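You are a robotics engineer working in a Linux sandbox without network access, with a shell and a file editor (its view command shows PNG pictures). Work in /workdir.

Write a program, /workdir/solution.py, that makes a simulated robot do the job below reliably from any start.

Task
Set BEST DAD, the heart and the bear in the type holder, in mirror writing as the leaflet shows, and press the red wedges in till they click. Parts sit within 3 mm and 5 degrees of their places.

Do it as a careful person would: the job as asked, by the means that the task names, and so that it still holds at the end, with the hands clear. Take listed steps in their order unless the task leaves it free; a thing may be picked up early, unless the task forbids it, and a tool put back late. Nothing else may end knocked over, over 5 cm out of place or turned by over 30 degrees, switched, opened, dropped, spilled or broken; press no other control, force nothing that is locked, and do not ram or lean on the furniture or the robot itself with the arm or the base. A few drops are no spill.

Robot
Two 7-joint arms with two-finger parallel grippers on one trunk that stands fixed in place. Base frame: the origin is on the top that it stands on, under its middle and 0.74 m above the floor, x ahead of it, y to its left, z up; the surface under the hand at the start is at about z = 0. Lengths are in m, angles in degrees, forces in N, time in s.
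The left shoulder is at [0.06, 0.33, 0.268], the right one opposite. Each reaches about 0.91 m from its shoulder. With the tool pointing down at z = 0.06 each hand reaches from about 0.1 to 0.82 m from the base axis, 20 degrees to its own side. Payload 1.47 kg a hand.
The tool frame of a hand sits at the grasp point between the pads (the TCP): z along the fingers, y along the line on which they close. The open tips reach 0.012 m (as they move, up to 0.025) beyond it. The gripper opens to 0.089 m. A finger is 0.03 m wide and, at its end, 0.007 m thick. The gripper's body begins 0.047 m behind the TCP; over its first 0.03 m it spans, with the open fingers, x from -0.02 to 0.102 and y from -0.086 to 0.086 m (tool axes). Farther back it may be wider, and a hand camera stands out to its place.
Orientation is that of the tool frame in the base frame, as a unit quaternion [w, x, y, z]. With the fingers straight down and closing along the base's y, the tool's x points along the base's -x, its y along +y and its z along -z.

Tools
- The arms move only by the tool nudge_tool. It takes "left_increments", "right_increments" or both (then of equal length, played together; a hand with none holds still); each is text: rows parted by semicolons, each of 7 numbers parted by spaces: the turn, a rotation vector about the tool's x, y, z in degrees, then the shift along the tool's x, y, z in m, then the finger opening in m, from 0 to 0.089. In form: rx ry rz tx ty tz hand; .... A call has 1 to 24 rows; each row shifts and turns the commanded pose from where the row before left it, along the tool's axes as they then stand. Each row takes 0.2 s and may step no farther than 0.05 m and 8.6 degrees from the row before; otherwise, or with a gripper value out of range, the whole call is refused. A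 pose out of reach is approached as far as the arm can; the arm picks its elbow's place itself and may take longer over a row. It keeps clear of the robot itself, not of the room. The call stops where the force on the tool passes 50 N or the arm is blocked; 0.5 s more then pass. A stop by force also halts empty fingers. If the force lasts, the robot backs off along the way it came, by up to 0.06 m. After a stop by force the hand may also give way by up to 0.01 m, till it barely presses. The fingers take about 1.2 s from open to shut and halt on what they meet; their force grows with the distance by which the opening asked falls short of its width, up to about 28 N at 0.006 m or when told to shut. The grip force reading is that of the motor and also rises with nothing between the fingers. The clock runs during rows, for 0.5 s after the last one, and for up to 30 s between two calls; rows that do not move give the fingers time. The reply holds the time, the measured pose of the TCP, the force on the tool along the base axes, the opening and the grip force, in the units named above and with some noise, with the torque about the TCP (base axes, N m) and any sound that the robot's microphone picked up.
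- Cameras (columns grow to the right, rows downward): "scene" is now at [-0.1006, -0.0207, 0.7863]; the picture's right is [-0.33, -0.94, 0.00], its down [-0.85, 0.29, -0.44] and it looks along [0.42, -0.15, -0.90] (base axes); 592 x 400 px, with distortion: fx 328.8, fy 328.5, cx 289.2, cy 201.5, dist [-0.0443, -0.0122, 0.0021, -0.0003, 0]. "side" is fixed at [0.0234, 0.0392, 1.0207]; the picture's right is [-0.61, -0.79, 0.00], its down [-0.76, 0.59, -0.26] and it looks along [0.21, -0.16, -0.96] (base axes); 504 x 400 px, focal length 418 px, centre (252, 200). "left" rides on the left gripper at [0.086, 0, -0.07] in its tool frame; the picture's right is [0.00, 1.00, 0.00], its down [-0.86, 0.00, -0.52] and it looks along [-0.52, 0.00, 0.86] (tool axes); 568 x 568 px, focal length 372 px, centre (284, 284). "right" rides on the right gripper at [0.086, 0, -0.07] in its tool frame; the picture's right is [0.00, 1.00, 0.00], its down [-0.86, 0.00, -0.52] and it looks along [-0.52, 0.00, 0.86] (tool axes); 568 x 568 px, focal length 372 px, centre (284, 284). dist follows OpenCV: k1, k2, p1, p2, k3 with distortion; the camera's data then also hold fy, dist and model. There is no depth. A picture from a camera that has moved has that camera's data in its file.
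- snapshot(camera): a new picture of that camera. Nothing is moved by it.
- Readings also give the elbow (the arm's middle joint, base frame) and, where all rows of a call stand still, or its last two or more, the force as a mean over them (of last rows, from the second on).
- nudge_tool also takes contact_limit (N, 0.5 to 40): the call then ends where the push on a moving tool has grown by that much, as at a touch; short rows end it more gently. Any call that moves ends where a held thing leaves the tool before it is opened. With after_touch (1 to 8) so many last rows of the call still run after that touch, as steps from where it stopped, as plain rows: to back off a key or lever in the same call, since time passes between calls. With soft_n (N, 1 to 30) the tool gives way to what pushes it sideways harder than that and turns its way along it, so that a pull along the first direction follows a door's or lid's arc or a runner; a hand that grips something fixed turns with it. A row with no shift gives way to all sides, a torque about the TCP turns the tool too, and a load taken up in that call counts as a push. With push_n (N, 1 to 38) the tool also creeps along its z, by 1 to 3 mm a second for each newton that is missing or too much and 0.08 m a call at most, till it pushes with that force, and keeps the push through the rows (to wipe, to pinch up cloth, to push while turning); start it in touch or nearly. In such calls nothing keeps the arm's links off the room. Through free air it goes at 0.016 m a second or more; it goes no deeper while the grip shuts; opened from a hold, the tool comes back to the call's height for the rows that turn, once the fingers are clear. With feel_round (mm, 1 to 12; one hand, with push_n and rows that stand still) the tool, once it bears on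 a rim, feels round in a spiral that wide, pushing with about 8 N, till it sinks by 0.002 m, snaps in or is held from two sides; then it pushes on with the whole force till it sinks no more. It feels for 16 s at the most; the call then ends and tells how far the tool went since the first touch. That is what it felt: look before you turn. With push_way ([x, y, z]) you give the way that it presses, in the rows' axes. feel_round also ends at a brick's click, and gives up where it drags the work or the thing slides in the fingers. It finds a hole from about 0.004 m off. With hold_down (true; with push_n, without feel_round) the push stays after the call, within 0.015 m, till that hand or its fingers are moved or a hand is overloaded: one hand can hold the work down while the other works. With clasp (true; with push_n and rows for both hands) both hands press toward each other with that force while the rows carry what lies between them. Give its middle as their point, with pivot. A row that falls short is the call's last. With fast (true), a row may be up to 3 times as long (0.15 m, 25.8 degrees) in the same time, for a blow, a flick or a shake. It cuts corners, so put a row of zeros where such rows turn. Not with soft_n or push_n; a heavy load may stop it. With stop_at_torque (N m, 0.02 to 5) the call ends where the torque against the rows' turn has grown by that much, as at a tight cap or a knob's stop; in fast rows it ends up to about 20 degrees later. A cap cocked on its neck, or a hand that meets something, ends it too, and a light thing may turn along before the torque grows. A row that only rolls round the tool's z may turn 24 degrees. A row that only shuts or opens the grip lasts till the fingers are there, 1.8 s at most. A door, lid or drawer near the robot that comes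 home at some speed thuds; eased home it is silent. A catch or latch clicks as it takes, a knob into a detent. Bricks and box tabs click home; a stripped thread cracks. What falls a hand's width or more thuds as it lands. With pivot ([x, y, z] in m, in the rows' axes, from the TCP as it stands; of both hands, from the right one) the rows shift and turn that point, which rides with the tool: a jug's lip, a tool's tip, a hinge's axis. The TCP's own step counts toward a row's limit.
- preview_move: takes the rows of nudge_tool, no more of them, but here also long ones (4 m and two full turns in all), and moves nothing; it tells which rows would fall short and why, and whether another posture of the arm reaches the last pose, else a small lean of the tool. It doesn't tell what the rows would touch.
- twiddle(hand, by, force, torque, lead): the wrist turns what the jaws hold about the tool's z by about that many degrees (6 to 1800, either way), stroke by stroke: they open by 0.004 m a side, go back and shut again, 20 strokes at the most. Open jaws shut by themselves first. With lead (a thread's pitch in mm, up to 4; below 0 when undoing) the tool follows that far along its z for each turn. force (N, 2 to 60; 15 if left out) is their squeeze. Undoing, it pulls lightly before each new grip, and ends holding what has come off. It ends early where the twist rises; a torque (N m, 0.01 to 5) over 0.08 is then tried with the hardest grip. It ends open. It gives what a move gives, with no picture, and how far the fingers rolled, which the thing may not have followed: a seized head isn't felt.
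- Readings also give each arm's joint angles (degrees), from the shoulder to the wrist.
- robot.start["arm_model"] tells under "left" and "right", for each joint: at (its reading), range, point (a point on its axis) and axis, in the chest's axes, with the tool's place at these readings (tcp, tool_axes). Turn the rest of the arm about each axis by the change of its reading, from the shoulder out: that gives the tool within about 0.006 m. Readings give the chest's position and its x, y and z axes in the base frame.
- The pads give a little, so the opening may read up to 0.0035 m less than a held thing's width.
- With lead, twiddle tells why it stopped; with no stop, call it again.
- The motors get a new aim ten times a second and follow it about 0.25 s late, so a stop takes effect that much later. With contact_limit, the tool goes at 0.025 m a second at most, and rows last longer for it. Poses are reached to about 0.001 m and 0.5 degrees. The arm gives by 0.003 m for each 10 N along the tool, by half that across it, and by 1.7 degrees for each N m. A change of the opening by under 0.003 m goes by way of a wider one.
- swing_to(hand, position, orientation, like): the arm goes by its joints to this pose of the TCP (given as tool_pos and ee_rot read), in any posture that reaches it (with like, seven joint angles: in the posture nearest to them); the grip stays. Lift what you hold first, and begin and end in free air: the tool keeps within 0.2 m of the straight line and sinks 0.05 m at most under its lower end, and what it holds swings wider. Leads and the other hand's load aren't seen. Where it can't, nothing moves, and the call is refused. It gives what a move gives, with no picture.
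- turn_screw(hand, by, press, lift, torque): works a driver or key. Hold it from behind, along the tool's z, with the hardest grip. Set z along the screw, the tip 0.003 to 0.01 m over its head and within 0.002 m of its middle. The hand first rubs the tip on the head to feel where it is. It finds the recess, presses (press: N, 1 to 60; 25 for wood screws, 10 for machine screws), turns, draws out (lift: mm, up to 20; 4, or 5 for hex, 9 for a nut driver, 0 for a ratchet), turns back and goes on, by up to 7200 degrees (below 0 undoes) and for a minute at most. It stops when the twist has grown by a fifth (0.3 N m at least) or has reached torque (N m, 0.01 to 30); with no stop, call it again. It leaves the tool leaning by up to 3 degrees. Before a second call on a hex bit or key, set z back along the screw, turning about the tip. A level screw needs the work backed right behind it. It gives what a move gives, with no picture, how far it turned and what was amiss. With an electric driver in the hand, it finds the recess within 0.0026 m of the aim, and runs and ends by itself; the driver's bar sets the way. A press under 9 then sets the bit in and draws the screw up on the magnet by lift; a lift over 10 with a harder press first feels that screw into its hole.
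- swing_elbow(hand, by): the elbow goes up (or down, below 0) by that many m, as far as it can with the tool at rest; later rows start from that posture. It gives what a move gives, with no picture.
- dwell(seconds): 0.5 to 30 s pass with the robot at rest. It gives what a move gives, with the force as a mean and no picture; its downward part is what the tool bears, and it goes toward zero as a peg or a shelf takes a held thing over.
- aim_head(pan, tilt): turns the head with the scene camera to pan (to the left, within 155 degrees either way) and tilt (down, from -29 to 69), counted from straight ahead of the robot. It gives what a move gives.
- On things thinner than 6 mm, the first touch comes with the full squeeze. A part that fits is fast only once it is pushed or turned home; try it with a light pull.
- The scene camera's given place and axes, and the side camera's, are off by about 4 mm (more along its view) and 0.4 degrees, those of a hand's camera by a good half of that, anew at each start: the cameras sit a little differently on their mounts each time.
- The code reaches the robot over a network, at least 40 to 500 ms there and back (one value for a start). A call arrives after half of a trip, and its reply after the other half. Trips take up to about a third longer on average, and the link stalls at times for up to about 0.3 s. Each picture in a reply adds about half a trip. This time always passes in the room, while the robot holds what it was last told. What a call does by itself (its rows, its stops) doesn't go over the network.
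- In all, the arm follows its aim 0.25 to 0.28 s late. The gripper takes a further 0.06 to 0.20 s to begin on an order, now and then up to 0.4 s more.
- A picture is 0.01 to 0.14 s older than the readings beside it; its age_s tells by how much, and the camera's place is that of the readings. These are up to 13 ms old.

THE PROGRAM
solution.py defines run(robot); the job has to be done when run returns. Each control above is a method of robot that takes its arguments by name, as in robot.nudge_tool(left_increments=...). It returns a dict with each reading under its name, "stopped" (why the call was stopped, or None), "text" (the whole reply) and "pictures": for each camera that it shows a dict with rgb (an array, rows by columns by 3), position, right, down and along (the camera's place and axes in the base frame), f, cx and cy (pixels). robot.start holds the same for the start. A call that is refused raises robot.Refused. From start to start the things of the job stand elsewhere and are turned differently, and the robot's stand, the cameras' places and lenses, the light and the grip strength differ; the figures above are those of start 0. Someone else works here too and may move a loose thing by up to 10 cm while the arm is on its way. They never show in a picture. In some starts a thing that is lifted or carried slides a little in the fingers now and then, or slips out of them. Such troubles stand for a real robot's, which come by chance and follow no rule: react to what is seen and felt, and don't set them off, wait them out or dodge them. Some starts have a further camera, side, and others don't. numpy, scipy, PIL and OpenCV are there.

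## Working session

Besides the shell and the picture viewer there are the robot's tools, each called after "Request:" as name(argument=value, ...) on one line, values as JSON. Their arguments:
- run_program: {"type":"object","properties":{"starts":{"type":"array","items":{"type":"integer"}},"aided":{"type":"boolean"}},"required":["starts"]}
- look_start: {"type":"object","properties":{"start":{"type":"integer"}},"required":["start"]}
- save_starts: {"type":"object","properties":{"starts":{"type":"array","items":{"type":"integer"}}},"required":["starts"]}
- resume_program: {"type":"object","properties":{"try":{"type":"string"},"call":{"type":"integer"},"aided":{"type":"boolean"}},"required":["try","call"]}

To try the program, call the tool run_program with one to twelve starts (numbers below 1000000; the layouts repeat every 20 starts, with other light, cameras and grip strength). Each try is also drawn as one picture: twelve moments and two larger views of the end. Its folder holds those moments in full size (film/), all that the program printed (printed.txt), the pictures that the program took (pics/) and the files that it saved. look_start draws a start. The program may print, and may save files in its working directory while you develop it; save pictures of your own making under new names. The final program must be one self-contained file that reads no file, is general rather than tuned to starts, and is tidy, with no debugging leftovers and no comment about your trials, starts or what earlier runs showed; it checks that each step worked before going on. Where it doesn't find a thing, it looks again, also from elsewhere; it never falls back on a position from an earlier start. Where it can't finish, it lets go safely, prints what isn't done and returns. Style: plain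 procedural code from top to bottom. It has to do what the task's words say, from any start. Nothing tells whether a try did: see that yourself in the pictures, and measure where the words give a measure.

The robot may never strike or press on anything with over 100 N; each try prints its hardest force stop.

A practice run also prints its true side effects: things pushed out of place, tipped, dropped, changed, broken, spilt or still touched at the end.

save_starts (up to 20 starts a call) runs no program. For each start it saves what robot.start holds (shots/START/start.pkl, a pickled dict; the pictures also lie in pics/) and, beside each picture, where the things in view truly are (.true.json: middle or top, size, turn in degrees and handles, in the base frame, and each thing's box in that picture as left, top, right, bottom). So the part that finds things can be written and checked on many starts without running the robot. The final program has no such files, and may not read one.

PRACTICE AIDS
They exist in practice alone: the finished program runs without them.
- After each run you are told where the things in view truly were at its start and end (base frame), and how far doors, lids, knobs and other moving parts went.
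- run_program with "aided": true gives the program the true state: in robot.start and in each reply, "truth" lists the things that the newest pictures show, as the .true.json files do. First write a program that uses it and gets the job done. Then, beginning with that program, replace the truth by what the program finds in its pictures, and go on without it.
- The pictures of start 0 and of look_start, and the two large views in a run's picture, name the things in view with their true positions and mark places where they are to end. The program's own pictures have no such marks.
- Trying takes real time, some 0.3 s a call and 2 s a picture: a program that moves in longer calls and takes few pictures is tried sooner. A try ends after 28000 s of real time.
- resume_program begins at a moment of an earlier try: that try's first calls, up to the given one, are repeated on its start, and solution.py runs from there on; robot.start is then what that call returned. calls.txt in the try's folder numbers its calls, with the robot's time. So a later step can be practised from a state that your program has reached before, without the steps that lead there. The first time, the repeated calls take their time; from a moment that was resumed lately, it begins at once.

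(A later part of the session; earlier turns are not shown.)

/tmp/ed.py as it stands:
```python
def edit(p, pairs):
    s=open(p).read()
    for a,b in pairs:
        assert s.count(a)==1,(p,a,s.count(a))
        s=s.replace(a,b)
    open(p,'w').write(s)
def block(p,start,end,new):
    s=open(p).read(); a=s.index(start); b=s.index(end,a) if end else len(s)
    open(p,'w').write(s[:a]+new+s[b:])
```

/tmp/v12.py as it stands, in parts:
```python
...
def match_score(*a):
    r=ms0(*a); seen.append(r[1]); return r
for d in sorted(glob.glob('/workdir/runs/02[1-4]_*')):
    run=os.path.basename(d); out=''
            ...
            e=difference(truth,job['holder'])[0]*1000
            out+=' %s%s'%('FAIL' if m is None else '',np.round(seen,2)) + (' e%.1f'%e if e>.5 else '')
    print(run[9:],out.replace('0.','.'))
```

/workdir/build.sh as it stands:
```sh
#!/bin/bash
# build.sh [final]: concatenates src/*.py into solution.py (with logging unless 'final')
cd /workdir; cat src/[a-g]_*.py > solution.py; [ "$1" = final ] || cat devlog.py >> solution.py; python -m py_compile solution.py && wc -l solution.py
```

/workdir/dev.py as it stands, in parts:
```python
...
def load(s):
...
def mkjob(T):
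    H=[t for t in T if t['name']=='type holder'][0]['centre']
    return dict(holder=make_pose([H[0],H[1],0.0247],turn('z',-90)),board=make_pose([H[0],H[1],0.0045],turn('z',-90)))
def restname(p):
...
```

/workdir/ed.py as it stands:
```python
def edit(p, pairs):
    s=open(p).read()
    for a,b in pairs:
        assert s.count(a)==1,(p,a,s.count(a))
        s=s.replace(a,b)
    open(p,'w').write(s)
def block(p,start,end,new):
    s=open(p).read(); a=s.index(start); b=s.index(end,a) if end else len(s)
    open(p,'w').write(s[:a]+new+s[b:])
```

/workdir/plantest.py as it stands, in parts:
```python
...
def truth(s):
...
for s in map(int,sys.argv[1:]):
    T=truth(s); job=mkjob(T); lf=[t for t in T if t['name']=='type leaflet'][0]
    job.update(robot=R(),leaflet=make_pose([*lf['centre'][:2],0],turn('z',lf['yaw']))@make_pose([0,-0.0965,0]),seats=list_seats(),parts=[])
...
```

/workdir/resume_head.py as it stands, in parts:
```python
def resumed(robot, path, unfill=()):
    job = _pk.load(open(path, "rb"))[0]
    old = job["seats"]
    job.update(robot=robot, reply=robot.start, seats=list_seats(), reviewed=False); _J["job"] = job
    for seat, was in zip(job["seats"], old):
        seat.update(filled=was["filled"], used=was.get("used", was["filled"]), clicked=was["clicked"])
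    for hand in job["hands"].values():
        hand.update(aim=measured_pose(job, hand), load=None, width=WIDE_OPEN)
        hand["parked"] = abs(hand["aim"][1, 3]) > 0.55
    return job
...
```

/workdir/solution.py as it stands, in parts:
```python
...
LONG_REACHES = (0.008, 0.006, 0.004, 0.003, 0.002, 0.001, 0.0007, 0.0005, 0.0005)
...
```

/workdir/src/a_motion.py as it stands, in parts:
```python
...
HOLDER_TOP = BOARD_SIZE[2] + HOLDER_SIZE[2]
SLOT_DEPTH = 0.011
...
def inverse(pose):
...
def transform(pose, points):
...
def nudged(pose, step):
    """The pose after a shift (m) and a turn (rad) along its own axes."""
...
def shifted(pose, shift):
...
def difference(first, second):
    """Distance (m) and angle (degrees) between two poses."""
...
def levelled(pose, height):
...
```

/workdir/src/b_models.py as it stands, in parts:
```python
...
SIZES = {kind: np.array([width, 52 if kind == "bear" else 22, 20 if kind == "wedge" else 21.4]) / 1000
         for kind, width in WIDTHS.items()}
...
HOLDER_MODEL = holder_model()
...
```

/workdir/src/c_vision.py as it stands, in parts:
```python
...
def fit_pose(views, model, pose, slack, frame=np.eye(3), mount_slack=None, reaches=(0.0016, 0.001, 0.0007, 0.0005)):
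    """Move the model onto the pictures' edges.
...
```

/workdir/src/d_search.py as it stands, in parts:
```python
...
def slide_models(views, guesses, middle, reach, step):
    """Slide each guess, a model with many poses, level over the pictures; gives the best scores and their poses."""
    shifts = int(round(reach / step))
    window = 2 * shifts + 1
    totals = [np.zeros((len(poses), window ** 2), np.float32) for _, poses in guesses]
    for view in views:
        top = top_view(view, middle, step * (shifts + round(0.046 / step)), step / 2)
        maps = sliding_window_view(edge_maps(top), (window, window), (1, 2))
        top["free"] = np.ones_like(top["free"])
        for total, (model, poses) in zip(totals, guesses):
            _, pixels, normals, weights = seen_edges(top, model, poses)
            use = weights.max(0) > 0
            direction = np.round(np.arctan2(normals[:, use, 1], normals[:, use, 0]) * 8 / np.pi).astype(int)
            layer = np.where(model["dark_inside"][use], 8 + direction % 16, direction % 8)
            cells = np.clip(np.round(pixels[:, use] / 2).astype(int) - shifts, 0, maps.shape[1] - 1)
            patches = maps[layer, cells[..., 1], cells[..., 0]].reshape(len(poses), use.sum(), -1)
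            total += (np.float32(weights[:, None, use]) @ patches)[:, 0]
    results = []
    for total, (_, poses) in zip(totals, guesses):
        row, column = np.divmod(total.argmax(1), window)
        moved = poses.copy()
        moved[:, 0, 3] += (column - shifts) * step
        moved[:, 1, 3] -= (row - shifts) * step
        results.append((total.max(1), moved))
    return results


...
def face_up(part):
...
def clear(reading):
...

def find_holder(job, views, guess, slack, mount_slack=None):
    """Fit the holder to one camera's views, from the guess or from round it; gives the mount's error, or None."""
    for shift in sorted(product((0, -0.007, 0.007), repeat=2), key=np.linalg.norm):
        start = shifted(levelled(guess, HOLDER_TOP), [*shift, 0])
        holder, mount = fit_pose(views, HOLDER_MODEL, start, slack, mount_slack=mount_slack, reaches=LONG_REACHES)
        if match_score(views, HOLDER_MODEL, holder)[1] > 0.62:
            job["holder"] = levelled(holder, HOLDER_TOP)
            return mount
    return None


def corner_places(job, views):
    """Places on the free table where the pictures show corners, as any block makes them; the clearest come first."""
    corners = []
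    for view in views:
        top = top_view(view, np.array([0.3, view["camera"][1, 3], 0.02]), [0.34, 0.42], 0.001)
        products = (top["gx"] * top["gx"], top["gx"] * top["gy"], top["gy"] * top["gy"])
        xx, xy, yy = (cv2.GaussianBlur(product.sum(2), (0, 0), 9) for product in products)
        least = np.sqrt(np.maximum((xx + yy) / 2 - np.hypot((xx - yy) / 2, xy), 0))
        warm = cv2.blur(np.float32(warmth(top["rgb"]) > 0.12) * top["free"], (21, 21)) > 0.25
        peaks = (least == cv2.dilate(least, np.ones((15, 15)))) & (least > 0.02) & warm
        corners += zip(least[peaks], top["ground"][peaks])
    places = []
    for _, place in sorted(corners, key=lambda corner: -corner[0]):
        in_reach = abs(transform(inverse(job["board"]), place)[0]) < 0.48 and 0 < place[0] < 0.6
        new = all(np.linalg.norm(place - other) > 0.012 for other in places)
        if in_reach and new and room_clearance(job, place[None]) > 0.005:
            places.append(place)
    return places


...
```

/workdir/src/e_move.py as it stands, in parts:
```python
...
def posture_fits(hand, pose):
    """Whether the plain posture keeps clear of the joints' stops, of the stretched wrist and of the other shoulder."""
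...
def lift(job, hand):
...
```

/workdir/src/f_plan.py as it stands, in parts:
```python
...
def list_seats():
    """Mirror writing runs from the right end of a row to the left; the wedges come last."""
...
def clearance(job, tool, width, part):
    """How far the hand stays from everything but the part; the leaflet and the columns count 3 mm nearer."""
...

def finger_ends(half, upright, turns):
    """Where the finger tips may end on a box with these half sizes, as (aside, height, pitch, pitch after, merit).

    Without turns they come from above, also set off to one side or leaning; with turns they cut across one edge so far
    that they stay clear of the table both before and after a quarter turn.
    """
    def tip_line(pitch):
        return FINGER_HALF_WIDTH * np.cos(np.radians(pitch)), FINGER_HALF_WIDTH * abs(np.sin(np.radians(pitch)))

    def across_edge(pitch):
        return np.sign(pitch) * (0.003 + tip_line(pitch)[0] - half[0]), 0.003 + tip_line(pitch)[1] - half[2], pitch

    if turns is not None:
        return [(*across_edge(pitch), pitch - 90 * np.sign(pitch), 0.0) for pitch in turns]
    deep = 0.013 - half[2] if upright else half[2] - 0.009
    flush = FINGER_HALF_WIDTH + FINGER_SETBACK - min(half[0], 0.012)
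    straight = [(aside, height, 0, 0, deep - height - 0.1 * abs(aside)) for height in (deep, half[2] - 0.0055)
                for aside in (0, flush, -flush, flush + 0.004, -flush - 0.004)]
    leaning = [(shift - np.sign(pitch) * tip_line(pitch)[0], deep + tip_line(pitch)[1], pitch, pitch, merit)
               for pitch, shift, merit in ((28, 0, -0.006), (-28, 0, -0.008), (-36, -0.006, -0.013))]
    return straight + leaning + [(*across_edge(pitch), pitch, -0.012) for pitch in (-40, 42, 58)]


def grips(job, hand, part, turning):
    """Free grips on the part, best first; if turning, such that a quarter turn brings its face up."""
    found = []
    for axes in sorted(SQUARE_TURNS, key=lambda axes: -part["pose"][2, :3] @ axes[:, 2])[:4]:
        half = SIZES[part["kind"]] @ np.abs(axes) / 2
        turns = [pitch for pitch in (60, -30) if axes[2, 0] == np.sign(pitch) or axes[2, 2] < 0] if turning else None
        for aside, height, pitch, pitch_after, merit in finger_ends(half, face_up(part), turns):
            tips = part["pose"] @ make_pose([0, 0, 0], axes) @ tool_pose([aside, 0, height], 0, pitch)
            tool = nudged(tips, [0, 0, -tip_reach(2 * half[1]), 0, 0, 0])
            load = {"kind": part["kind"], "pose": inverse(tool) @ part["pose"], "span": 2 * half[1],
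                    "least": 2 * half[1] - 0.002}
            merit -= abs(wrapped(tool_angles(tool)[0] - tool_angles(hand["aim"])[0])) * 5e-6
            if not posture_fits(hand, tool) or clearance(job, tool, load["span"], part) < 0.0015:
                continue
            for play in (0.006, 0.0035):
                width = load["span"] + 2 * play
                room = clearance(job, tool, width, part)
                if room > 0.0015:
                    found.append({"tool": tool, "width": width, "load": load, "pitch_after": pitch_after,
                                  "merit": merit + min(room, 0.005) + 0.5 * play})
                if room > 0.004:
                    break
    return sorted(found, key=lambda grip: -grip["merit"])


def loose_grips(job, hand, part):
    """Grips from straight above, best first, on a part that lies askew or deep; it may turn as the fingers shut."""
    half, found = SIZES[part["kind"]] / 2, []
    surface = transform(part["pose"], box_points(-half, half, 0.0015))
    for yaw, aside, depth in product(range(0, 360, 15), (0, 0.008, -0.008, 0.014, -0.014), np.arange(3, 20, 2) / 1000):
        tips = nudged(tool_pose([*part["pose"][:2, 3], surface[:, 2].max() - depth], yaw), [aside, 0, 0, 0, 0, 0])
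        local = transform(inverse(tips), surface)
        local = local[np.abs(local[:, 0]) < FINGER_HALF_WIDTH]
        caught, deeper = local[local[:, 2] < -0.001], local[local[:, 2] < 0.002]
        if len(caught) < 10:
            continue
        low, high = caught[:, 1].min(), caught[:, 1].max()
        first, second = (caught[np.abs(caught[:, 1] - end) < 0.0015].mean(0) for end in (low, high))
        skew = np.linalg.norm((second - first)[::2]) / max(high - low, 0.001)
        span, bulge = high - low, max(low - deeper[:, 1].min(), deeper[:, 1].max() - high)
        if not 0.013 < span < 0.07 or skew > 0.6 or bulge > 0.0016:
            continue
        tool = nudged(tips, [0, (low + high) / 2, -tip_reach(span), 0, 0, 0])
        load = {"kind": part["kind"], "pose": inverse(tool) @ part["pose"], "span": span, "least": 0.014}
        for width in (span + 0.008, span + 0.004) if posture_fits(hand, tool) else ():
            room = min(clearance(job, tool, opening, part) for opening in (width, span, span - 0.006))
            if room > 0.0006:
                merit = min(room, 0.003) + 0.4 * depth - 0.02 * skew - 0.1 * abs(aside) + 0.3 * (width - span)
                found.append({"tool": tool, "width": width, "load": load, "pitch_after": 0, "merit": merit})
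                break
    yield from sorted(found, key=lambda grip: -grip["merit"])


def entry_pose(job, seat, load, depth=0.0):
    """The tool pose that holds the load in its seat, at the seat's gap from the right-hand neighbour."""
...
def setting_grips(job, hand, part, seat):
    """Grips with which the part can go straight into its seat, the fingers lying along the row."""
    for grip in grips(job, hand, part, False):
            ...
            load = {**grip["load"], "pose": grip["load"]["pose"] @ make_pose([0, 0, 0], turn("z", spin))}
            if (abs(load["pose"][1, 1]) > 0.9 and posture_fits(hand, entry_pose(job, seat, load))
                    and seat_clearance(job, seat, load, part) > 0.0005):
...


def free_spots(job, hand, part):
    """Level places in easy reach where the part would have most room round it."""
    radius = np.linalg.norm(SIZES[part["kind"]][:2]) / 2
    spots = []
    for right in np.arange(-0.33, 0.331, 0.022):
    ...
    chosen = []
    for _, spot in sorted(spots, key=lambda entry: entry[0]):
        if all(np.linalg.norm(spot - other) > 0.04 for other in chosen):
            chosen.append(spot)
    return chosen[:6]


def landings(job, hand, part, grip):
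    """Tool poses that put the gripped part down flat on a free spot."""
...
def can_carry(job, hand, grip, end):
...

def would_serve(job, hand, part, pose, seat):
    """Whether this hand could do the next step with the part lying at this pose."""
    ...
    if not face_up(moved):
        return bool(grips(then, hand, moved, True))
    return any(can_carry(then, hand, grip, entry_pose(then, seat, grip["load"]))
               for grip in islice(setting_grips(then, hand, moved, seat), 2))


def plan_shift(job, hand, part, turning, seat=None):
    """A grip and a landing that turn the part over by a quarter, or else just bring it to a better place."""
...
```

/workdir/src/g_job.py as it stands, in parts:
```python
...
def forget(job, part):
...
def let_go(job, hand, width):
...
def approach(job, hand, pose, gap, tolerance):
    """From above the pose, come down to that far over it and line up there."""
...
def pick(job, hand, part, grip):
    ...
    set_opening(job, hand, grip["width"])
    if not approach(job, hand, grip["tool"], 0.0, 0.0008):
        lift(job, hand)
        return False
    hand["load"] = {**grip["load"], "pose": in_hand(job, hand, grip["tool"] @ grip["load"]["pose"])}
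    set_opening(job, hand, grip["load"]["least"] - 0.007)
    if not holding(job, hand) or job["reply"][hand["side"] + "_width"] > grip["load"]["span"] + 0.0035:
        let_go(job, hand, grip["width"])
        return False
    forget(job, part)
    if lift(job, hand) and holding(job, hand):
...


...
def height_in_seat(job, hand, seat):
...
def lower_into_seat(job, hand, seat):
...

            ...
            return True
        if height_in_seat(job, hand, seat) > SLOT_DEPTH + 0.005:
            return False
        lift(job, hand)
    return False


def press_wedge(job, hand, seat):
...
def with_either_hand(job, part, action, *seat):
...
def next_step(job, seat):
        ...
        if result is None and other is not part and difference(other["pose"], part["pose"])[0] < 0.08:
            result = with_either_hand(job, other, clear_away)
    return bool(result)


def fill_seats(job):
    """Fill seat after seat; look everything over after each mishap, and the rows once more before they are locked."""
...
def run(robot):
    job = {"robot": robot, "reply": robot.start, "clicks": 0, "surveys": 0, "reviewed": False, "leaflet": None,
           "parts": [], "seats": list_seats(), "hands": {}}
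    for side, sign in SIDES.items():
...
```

```bash
cd /workdir && python - <<'E'
from ed import *
block('src/d_search.py','def find_holder(','def corner_places(','''def find_holder(job, views, guess, slack, mount_slack=None):
    """Fit the holder to one camera's views from starts round the guess; gives the mount's error, or None if unsure."""
    def fit(shift):
        start = shifted(levelled(guess, HOLDER_TOP), [*shift, 0])
        holder, mount = fit_pose(views, HOLDER_MODEL, start, slack, mount_slack=mount_slack, reaches=LONG_REACHES)
        return match_score(views, HOLDER_MODEL, holder)[1], holder, mount

    share, holder, mount = max(map(fit, product((0, -0.007, 0.007), repeat=2)), key=lambda result: result[0])
    if share < 0.6:
        return None
    job["holder"] = levelled(holder, HOLDER_TOP)
    return mount


''')
edit('src/g_job.py',[('''    for view in views:
        view["camera"] = nudged(view["told"], job["hands"][view["side"]]["mount"])
''','''    for view in views + close_views:
        view["camera"] = nudged(view["told"], job["hands"][view["side"]]["mount"])
'''),
('''    if not approach(job, hand, grip["tool"], 0.0, 0.0008):
        lift(job, hand)
        return False
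''','''    if not approach(job, hand, grip["tool"], 0.0, 0.0008):
        job["failures"].append(grip["tool"])
        lift(job, hand)
        return False
'''),
('''        let_go(job, hand, grip["width"])
        return False
''','''        job["failures"].append(grip["tool"])
        let_go(job, hand, grip["width"])
        return False
'''),
('''        if height_in_seat(job, hand, seat) > SLOT_DEPTH + 0.005:
            return False
        lift(job, hand)
    return False
''','''        if height_in_seat(job, hand, seat) > SLOT_DEPTH + 0.005:
            break
        lift(job, hand)
    job["failures"].append(entry_pose(job, seat, hand["load"]))
    return False
'''),
('''"parts": [], "seats": list_seats(), "hands": {}}''','''"parts": [], "failures": [], "seats": list_seats(), "hands": {}}''')])
edit('src/f_plan.py',[('''def finger_ends(''','''def worth_trying(job, hand, tool):
    """Whether the arm can take this pose and hasn't just failed twice at about the same."""
    gaps = (difference(tool, failure) for failure in job["failures"][-8:])
    return posture_fits(hand, tool) and sum(distance < 0.004 and angle < 8 for distance, angle in gaps) < 2


def finger_ends('''),
('''            if not posture_fits(hand, tool) or clearance(job, tool, load["span"], part) < 0.0015:''','''            if not worth_trying(job, hand, tool) or clearance(job, tool, load["span"], part) < 0.0015:'''),
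('''if posture_fits(hand, tool) else ():''','''if worth_trying(job, hand, tool) else ():'''),
('''and posture_fits(hand, entry_pose(job, seat, load))''','''and worth_trying(job, hand, entry_pose(job, seat, load))''')])
edit('dev.py',[("return dict(holder=","return dict(failures=[],holder=")])
edit('resume_head.py',[("reviewed=False)","reviewed=False, failures=[])")])
E
sed -i "s/out+=' %s%s'%('FAIL' if m is None else '',np.round(seen,2))/out+=' %s%.2f'%('FAIL' if m is None else '',max(seen))/; s/'02\[1-4\]_\*'/'x'/" /tmp/v12.py; sed -i "s#runs/02\[1-4\]_\*#runs/02[34]_*#" /tmp/v12.py; (time python /tmp/v12.py) > /tmp/o1.txt 2>&1 & python plantest.py 0 1 2 3 4 5 6 7 8 9 10 11 12 13 14 15 16 17 18 19; wait; cat /tmp/o1.txt; cat montecarlo.py
```

```text
0 ['E/turn'] 6.5s
1 ['B/shift'] 6.1s
2 ['T/shift/turn', 'heart/shift/turn'] 8.1s
3 ['E/shift/turn', 'T/turn', 'heart/shift', 'bear/shift'] 14.7s
4 ['D/shift2@[ 0.34 -0.18]'] 7.2s
5 ['B/shift/turn', 'S/shift', 'wedge/shift/turn'] 6.0s
6 ['T/shift/turn', 'wedge/turn'] 4.4s
7 ['E/shift'] 3.8s
8 ['B/shift/turn', 'S/shift/turn', 'A/shift'] 4.6s
9 ['bear/shift'] 4.3s
10 ['E/shift2@[0.38 0.39]', 'S/shift', 'wedge/turn'] 5.7s
11 ['T/shift/turn'] 4.1s
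12 ['B/shift'] 10.4s
13 ['T/shift/turn'] 6.4s
14 [] 4.2s
15 ['T/turn', 'wedge/shift2/turn@[0.16 0.01]'] 6.4s
16 ['B/shift', 'S/shift/turn', 'T/turn', 'A/turn', 'wedge/shift'] 5.9s
17 ['T/shift', 'D/shift', 'wedge/shift/turn'] 6.9s
18 ['B/shift/turn'] 4.6s
19 ['D/turn'] 4.1s
102  | 9 .27 .82 .83 | 9 .84 .82 .83 | 9 .35 .82 .83
107  | 9 .82 .85 .82 | 9 .79 .85 .82 | 9 .55 .85 .82
116  | 9 .43 .85 .86 | 9 .66 .85 .86 | 9 .39 .85 .86
80  | 9 .88 .85 .85 | 9 .88 .85 .85 | 9 .88 .85 .85
82  | 9 .60 .82 .82 | 9 .83 .82 .82 | 9 .83 .82 .82
84  | 9 .85 .86 .84 | 9 .86 .86 .84 | 9 .36 .86 .84
94  | 9 .34 .85 .86 | 9 .78 .85 .86 | 9 .34 .85 .86
96  | 9 .83 .80 .82 | 9 .84 .79 .82 | 9 .57 .80 .82
104  | 9 .31 | 9 .32 | 9 .57
122  | 9 .86 .83 .85 | 9 .35 .83 .85 | 9 .27 .83 .85
81  | 9 .56 .84 .82 | 9 .83 .84 .82 | 9 .57 .84 .82
83  | 9 .55 .87 .84 | 9 .45 .87 .84 | 9 .74 .86 .84
85  | 9 .72 .80 .84 | 9 .73 .80 .84 | 9 .84 .80 .84
86  | 9 .82 .85 .81 | 9 .75 .85 .81 | 9 .82 .85 .81
88  | 9 .77 .79 .82 | 9 .29 .79 .82 | 9 .78 .79 .82
89  | 9 .82 .85 .83 | 9 .62 .85 .83 | 9 .74 .85 .83

real	2m50.411s
user	2m49.481s
sys	0m1.734s
src=open('/workdir/plantest.py').read()
exec(src[:src.index("    out=[];t0")].replace("for s in map(int,sys.argv[1:]):","def scene(s):")+"    return job\n")
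rng=np.random.default_rng(int(sys.argv[1])); N=int(sys.argv[2])
J=[scene(s) for s in range(20)]
def solve(job,part,seat):
    txt=''
    for step in range(5):
        done=None
        for hi,hand in enumerate(hands_for(job,part,seat)):
            if face_up(part):
                for _,g in zip(range(8),setting_grips(job,hand,part,seat)):
                    if line_up(job,hand,g,[entry_pose(job,seat,g['load'])]) is not None: done='set'; break
            if not done:
                central = abs(transform(inverse(job["board"]), part["pose"][:3, 3])[0]) < 0.3
                plan=not face_up(part) and central and plan_shift(job,hand,part,True); done='turn'
                if not plan: plan=plan_shift(job,hand,part,False,seat); done='shift'
                if plan: part['pose']=plan[1]@plan[0]['load']['pose']
                else: done=None
            if done: break
        txt+='/'+str(done)
        if done in('set',None): break
    return txt
for zone in sys.argv[3:]:
    bad=[];n=0
    while n<N:
        job=J[rng.integers(20)]; job['seats']=list_seats(); k=rng.integers(12); seat=job['seats'][k]
        for q in job['seats'][:k]: q['filled']=True
        a=rng.uniform(-np.pi/2,np.pi/2); u=np.array([np.cos(a),np.sin(a)]); ex=.018*(seat['kind']=='bear')
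        if zone=='pole': c=u*(rng.uniform(.078,.12)+ex)
        if zone=='col': c=np.array([.06,.33*rng.choice([-1,1])])+u*(rng.uniform(.095,.14)+ex)
        if zone=='leaf': c=transform(job['leaflet'],[rng.uniform(-.24,.24),-rng.uniform(.019,.04)-ex,0])[:2]
        if zone=='holder':
            h=rng.uniform([-.15,-.1],[.15,.1]); d=max(abs(h[0])-.093,abs(h[1])-.042)-ex
            if not .02<d<.035: continue
            c=transform(job['holder'],[*h,0])[:2]
        if zone=='any': c=transform(job['holder'],[rng.uniform(-.35,.35),rng.uniform(-.25,.2),0])[:2]
        l=transform(inverse(job['board']),[*c,0]); bey=(np.abs(l[:2])-BOARD_SIZE[:2]/2).max()
        if abs(l[0])>.36 or c[0]<.04 or -.003<bey<.016+ex or room_clearance(job,np.array([[*c,0.005]]))<.012+ex: continue
        if max(abs(l[0])-.093,abs(l[1])-.042)<.02+ex or np.hypot(*c)<.078 or np.hypot(c[0]-.06,abs(c[1])-.33)<.095: continue
        rest=RESTS[rng.integers(1,6)] if rng.random()<.3 and seat['kind']!='bear' else np.eye(3)
        part=dict(kind=seat['kind'],pose=make_pose([*c,(.009 if bey<0 else 0)+half_height(seat['kind'],rest)],turn('z',rng.uniform(0,360))@rest),share=.7,lead=30,inspected=False)
        job['parts']=[part]; d='%s %s %s %.0f'%(part['kind'],restname(part['pose']),np.round(c*1000),heading(part['pose']))+(' leaf %.0f %.0f'%(transform(inverse(job['leaflet']),[*c,0])[1]*1000,bey*1000) if zone=='leaf' else ''); n+=1
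        t=solve(job,part,seat)
        if not t.endswith('set'): bad.append(d+t)
    print(zone,len(bad),'of',n,bad[:8])
```

```bash
cd /workdir && python - <<'E'
from ed import *
edit('src/f_plan.py',[('''job["failures"][-8:])''','''job["failures"])'''),("hasn't just failed twice at about the same.","hasn't failed twice at about the same one.")])
edit('src/g_job.py',[('''            result = with_either_hand(job, other, clear_away)
    return bool(result)
''','''            result = with_either_hand(job, other, clear_away)
    if result is None:
        job["failures"].clear()
    return bool(result)
''')])
E
./build.sh; awk 'length > 120 {print FILENAME": "FNR": "length}' src/*.py
(python montecarlo.py 11 60 holder leaf > /tmp/o1.txt 2>&1 &  python montecarlo.py 12 60 any pole col; wait; cat /tmp/o1.txt)
```

```text
1807 solution.py
any 1 of 60 ['T -y 0 [314. 330.] 49/shift/shift/shift/shift/shift']
pole 0 of 60 []
col 1 of 60 ['B -y 0 [171. 330.] 30/shift/shift/shift/shift/shift']
holder 0 of 60 []
leaf 0 of 60 []
```

```bash
cd /workdir && sed "s/        txt+='\/'+str(done)/        txt+='\/'+str(done)+hand['side'][0]+str(np.round(transform(inverse(job['board']),part['pose'][:3,3])[:2]*1000))+str(np.round(job['board'][:2,3],2))*(step==0)/; s/t.endswith('set')/'set' in t/" montecarlo.py > /tmp/mc.py && python /tmp/mc.py 12 60 any pole col
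```

```text
any 1 of 60 ['T -y 0 [314. 330.] 49/shiftl[-176.   42.][0.32 0.1 ]/shiftl[-176.   42.]/shiftl[-176.   42.]/shiftl[-176.   42.]/shiftl[-176.   42.]']
pole 0 of 60 []
col 1 of 60 ['B -y 0 [171. 330.] 30/shiftl[-308.  108.][0.27 0.  ]/shiftl[-308.  108.]/shiftl[-308.  108.]/shiftl[-308.  108.]/shiftl[-308.  108.]']
```

```bash
cd /workdir && python - <<'E'
from ed import *
edit('src/f_plan.py',[('''    """Level places in easy reach where the part would have most room round it."""
    radius = np.linalg.norm(SIZES[part["kind"]][:2]) / 2
''','''    """Level places in easy reach where the part would have most room round it, and where nothing has failed yet."""
    radius = np.linalg.norm(SIZES[part["kind"]][:2]) / 2
'''),
('''        if all(np.linalg.norm(spot - other) > 0.04 for other in chosen):
''','''        untried = all(np.linalg.norm(spot[:2] - failure[:2, 3]) > 0.015 for failure in job["failures"])
        if untried and all(np.linalg.norm(spot - other) > 0.04 for other in chosen):
'''),
('''def would_serve(''','''def room_to_turn(job, part):
    """Turning a part over lays the hand low, so it is only done near the board, away from other things on the table."""
    return abs(transform(inverse(job["board"]), part["pose"][:3, 3])[0]) < 0.3


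def would_serve('''),
('''        return bool(grips(then, hand, moved, True))
''','''        return room_to_turn(job, moved) and any(can_carry(then, hand, grip, tool)
                                                for grip in grips(then, hand, moved, True)[:2]
                                                for tool in islice(landings(then, hand, moved, grip), 3))
''')])
edit('src/g_job.py',[('''    central = abs(transform(inverse(job["board"]), part["pose"][:3, 3])[0]) < 0.3
    plan = (not face_up(part) and central and plan_shift(job, hand, part, True)
            or plan_shift(job, hand, part, False, seat))
    return''','''    plan = not face_up(part) and room_to_turn(job, part) and plan_shift(job, hand, part, True)
    if not plan:
        job["failures"].append(part["pose"])
        plan = plan_shift(job, hand, part, False, seat)
    return''')])
s=open('plantest.py').read()
head=s[:s.index("for s in map(int,sys.argv[1:]):")]
scene=s[s.index("    T=truth(s)"):s.index("    out=[];t0")]
open('planlib.py','w').write(head+"def scene(s):\n"+scene+"""    return job
TXT=[]
def take_turn(job,hand):
    for h in job['hands'].values(): h['parked']=h is not hand
def inspect(*a): return True
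def pick(*a): return True
def set_in(job,hand,seat): TXT.append('set'); return True
def shift_part(job,hand,part,plan):
    was=part['pose'][2,2]; part['pose']=plan[1]@plan[0]['load']['pose']
    TXT.append(('turn' if abs(was-part['pose'][2,2])>.5 else 'shift')+hand['side'][0]); return True
def solve(job,part,seat):
    TXT.clear()
    for step in range(7):
        r=with_either_hand(job,part,advance,seat)
        if r is None: TXT.append('None')
        if TXT[-1] in('set','None'): break
    return '/'+'/'.join(TXT)
""")
open('plantest.py','w').write("""exec(open('/workdir/planlib.py').read())
for s in map(int,sys.argv[1:]):
    job=scene(s); out=[]; t0=time.time()
    for seat in job['seats']:
        part=[p for p in job['parts'] if p['kind']==seat['kind']][0]; t=solve(job,part,seat)
        if t!='/set': out.append(seat['kind']+t[:-4]+'!!!'*(t[-3:]!='set'))
        forget(job,part); seat['filled']=True
    print(s,*out,'%.1fs'%(time.time()-t0))
""")
m=open('montecarlo.py').read()
m="exec(open('/workdir/planlib.py').read())\n"+m[m.index("rng=np"):m.index("def solve")]+m[m.index("for zone in"):]
m=m.replace("job['parts']=[part];","job['parts']=[part]; job['failures']=[];").replace("if not t.endswith('set'): bad","if not t.endswith('set') or t.count('/')>4: bad")
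open('montecarlo.py','w').write(m)
E
awk 'length > 120 {print FILENAME": "FNR": "length}' src/*.py; (python montecarlo.py 12 60 any pole col > /tmp/o1.txt 2>&1 &  python plantest.py $(seq 0 19); wait; cat /tmp/o1.txt)
```

```text
0 E/turnl 5.2s
1 B/shiftl 5.1s
2 T/shiftr/turnr heart/shiftr/turnl 7.1s
3 E/shiftl/turnr T/turnr heart/shiftr bear/shiftl 10.6s
4 D/shiftr 5.9s
5 B/shiftr/turnr S/shiftr wedge/shiftr/turnr 7.1s
6 T/shiftl/turnl wedge/turnl 5.6s
7 E/shiftl 4.1s
8 B/shiftl/turnl S/shiftl/turnr A/shiftr 6.0s
9 bear/shiftr 6.1s
10 E/shiftl S/shiftl wedge/turnl 7.3s
11 T/shiftr/turnr 5.4s
12 B/shiftl 7.8s
13 T/shiftl/turnl 5.4s
14 4.9s
15 T/turnl wedge/shiftl/turnl 7.8s
16 B/shiftl S/shiftl/turnl T/turnr A/turnl wedge/shiftr 9.3s
17 T/shiftl D/shiftl wedge/shiftl/turnl 6.7s
18 B/shiftl/turnl 6.5s
19 D/turnl 6.8s
any 0 of 60 []
pole 1 of 60 ['wedge -z 0 [105.  55.] 97/shiftr/turnr/shiftr/turnr/set']
col 0 of 60 []
```

```bash
cd /workdir && ./build.sh && wc -l solution.py src/*.py && ls runs | tail -5
```

```text
1816 solution.py
  1816 solution.py
   145 src/a_motion.py
   122 src/b_models.py
   146 src/c_vision.py
   314 src/d_search.py
   254 src/e_move.py
   230 src/f_plan.py
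   512 src/g_job.py
  3539 total
024_start88
024_start89
025_start85
026_start85
027_start85
```

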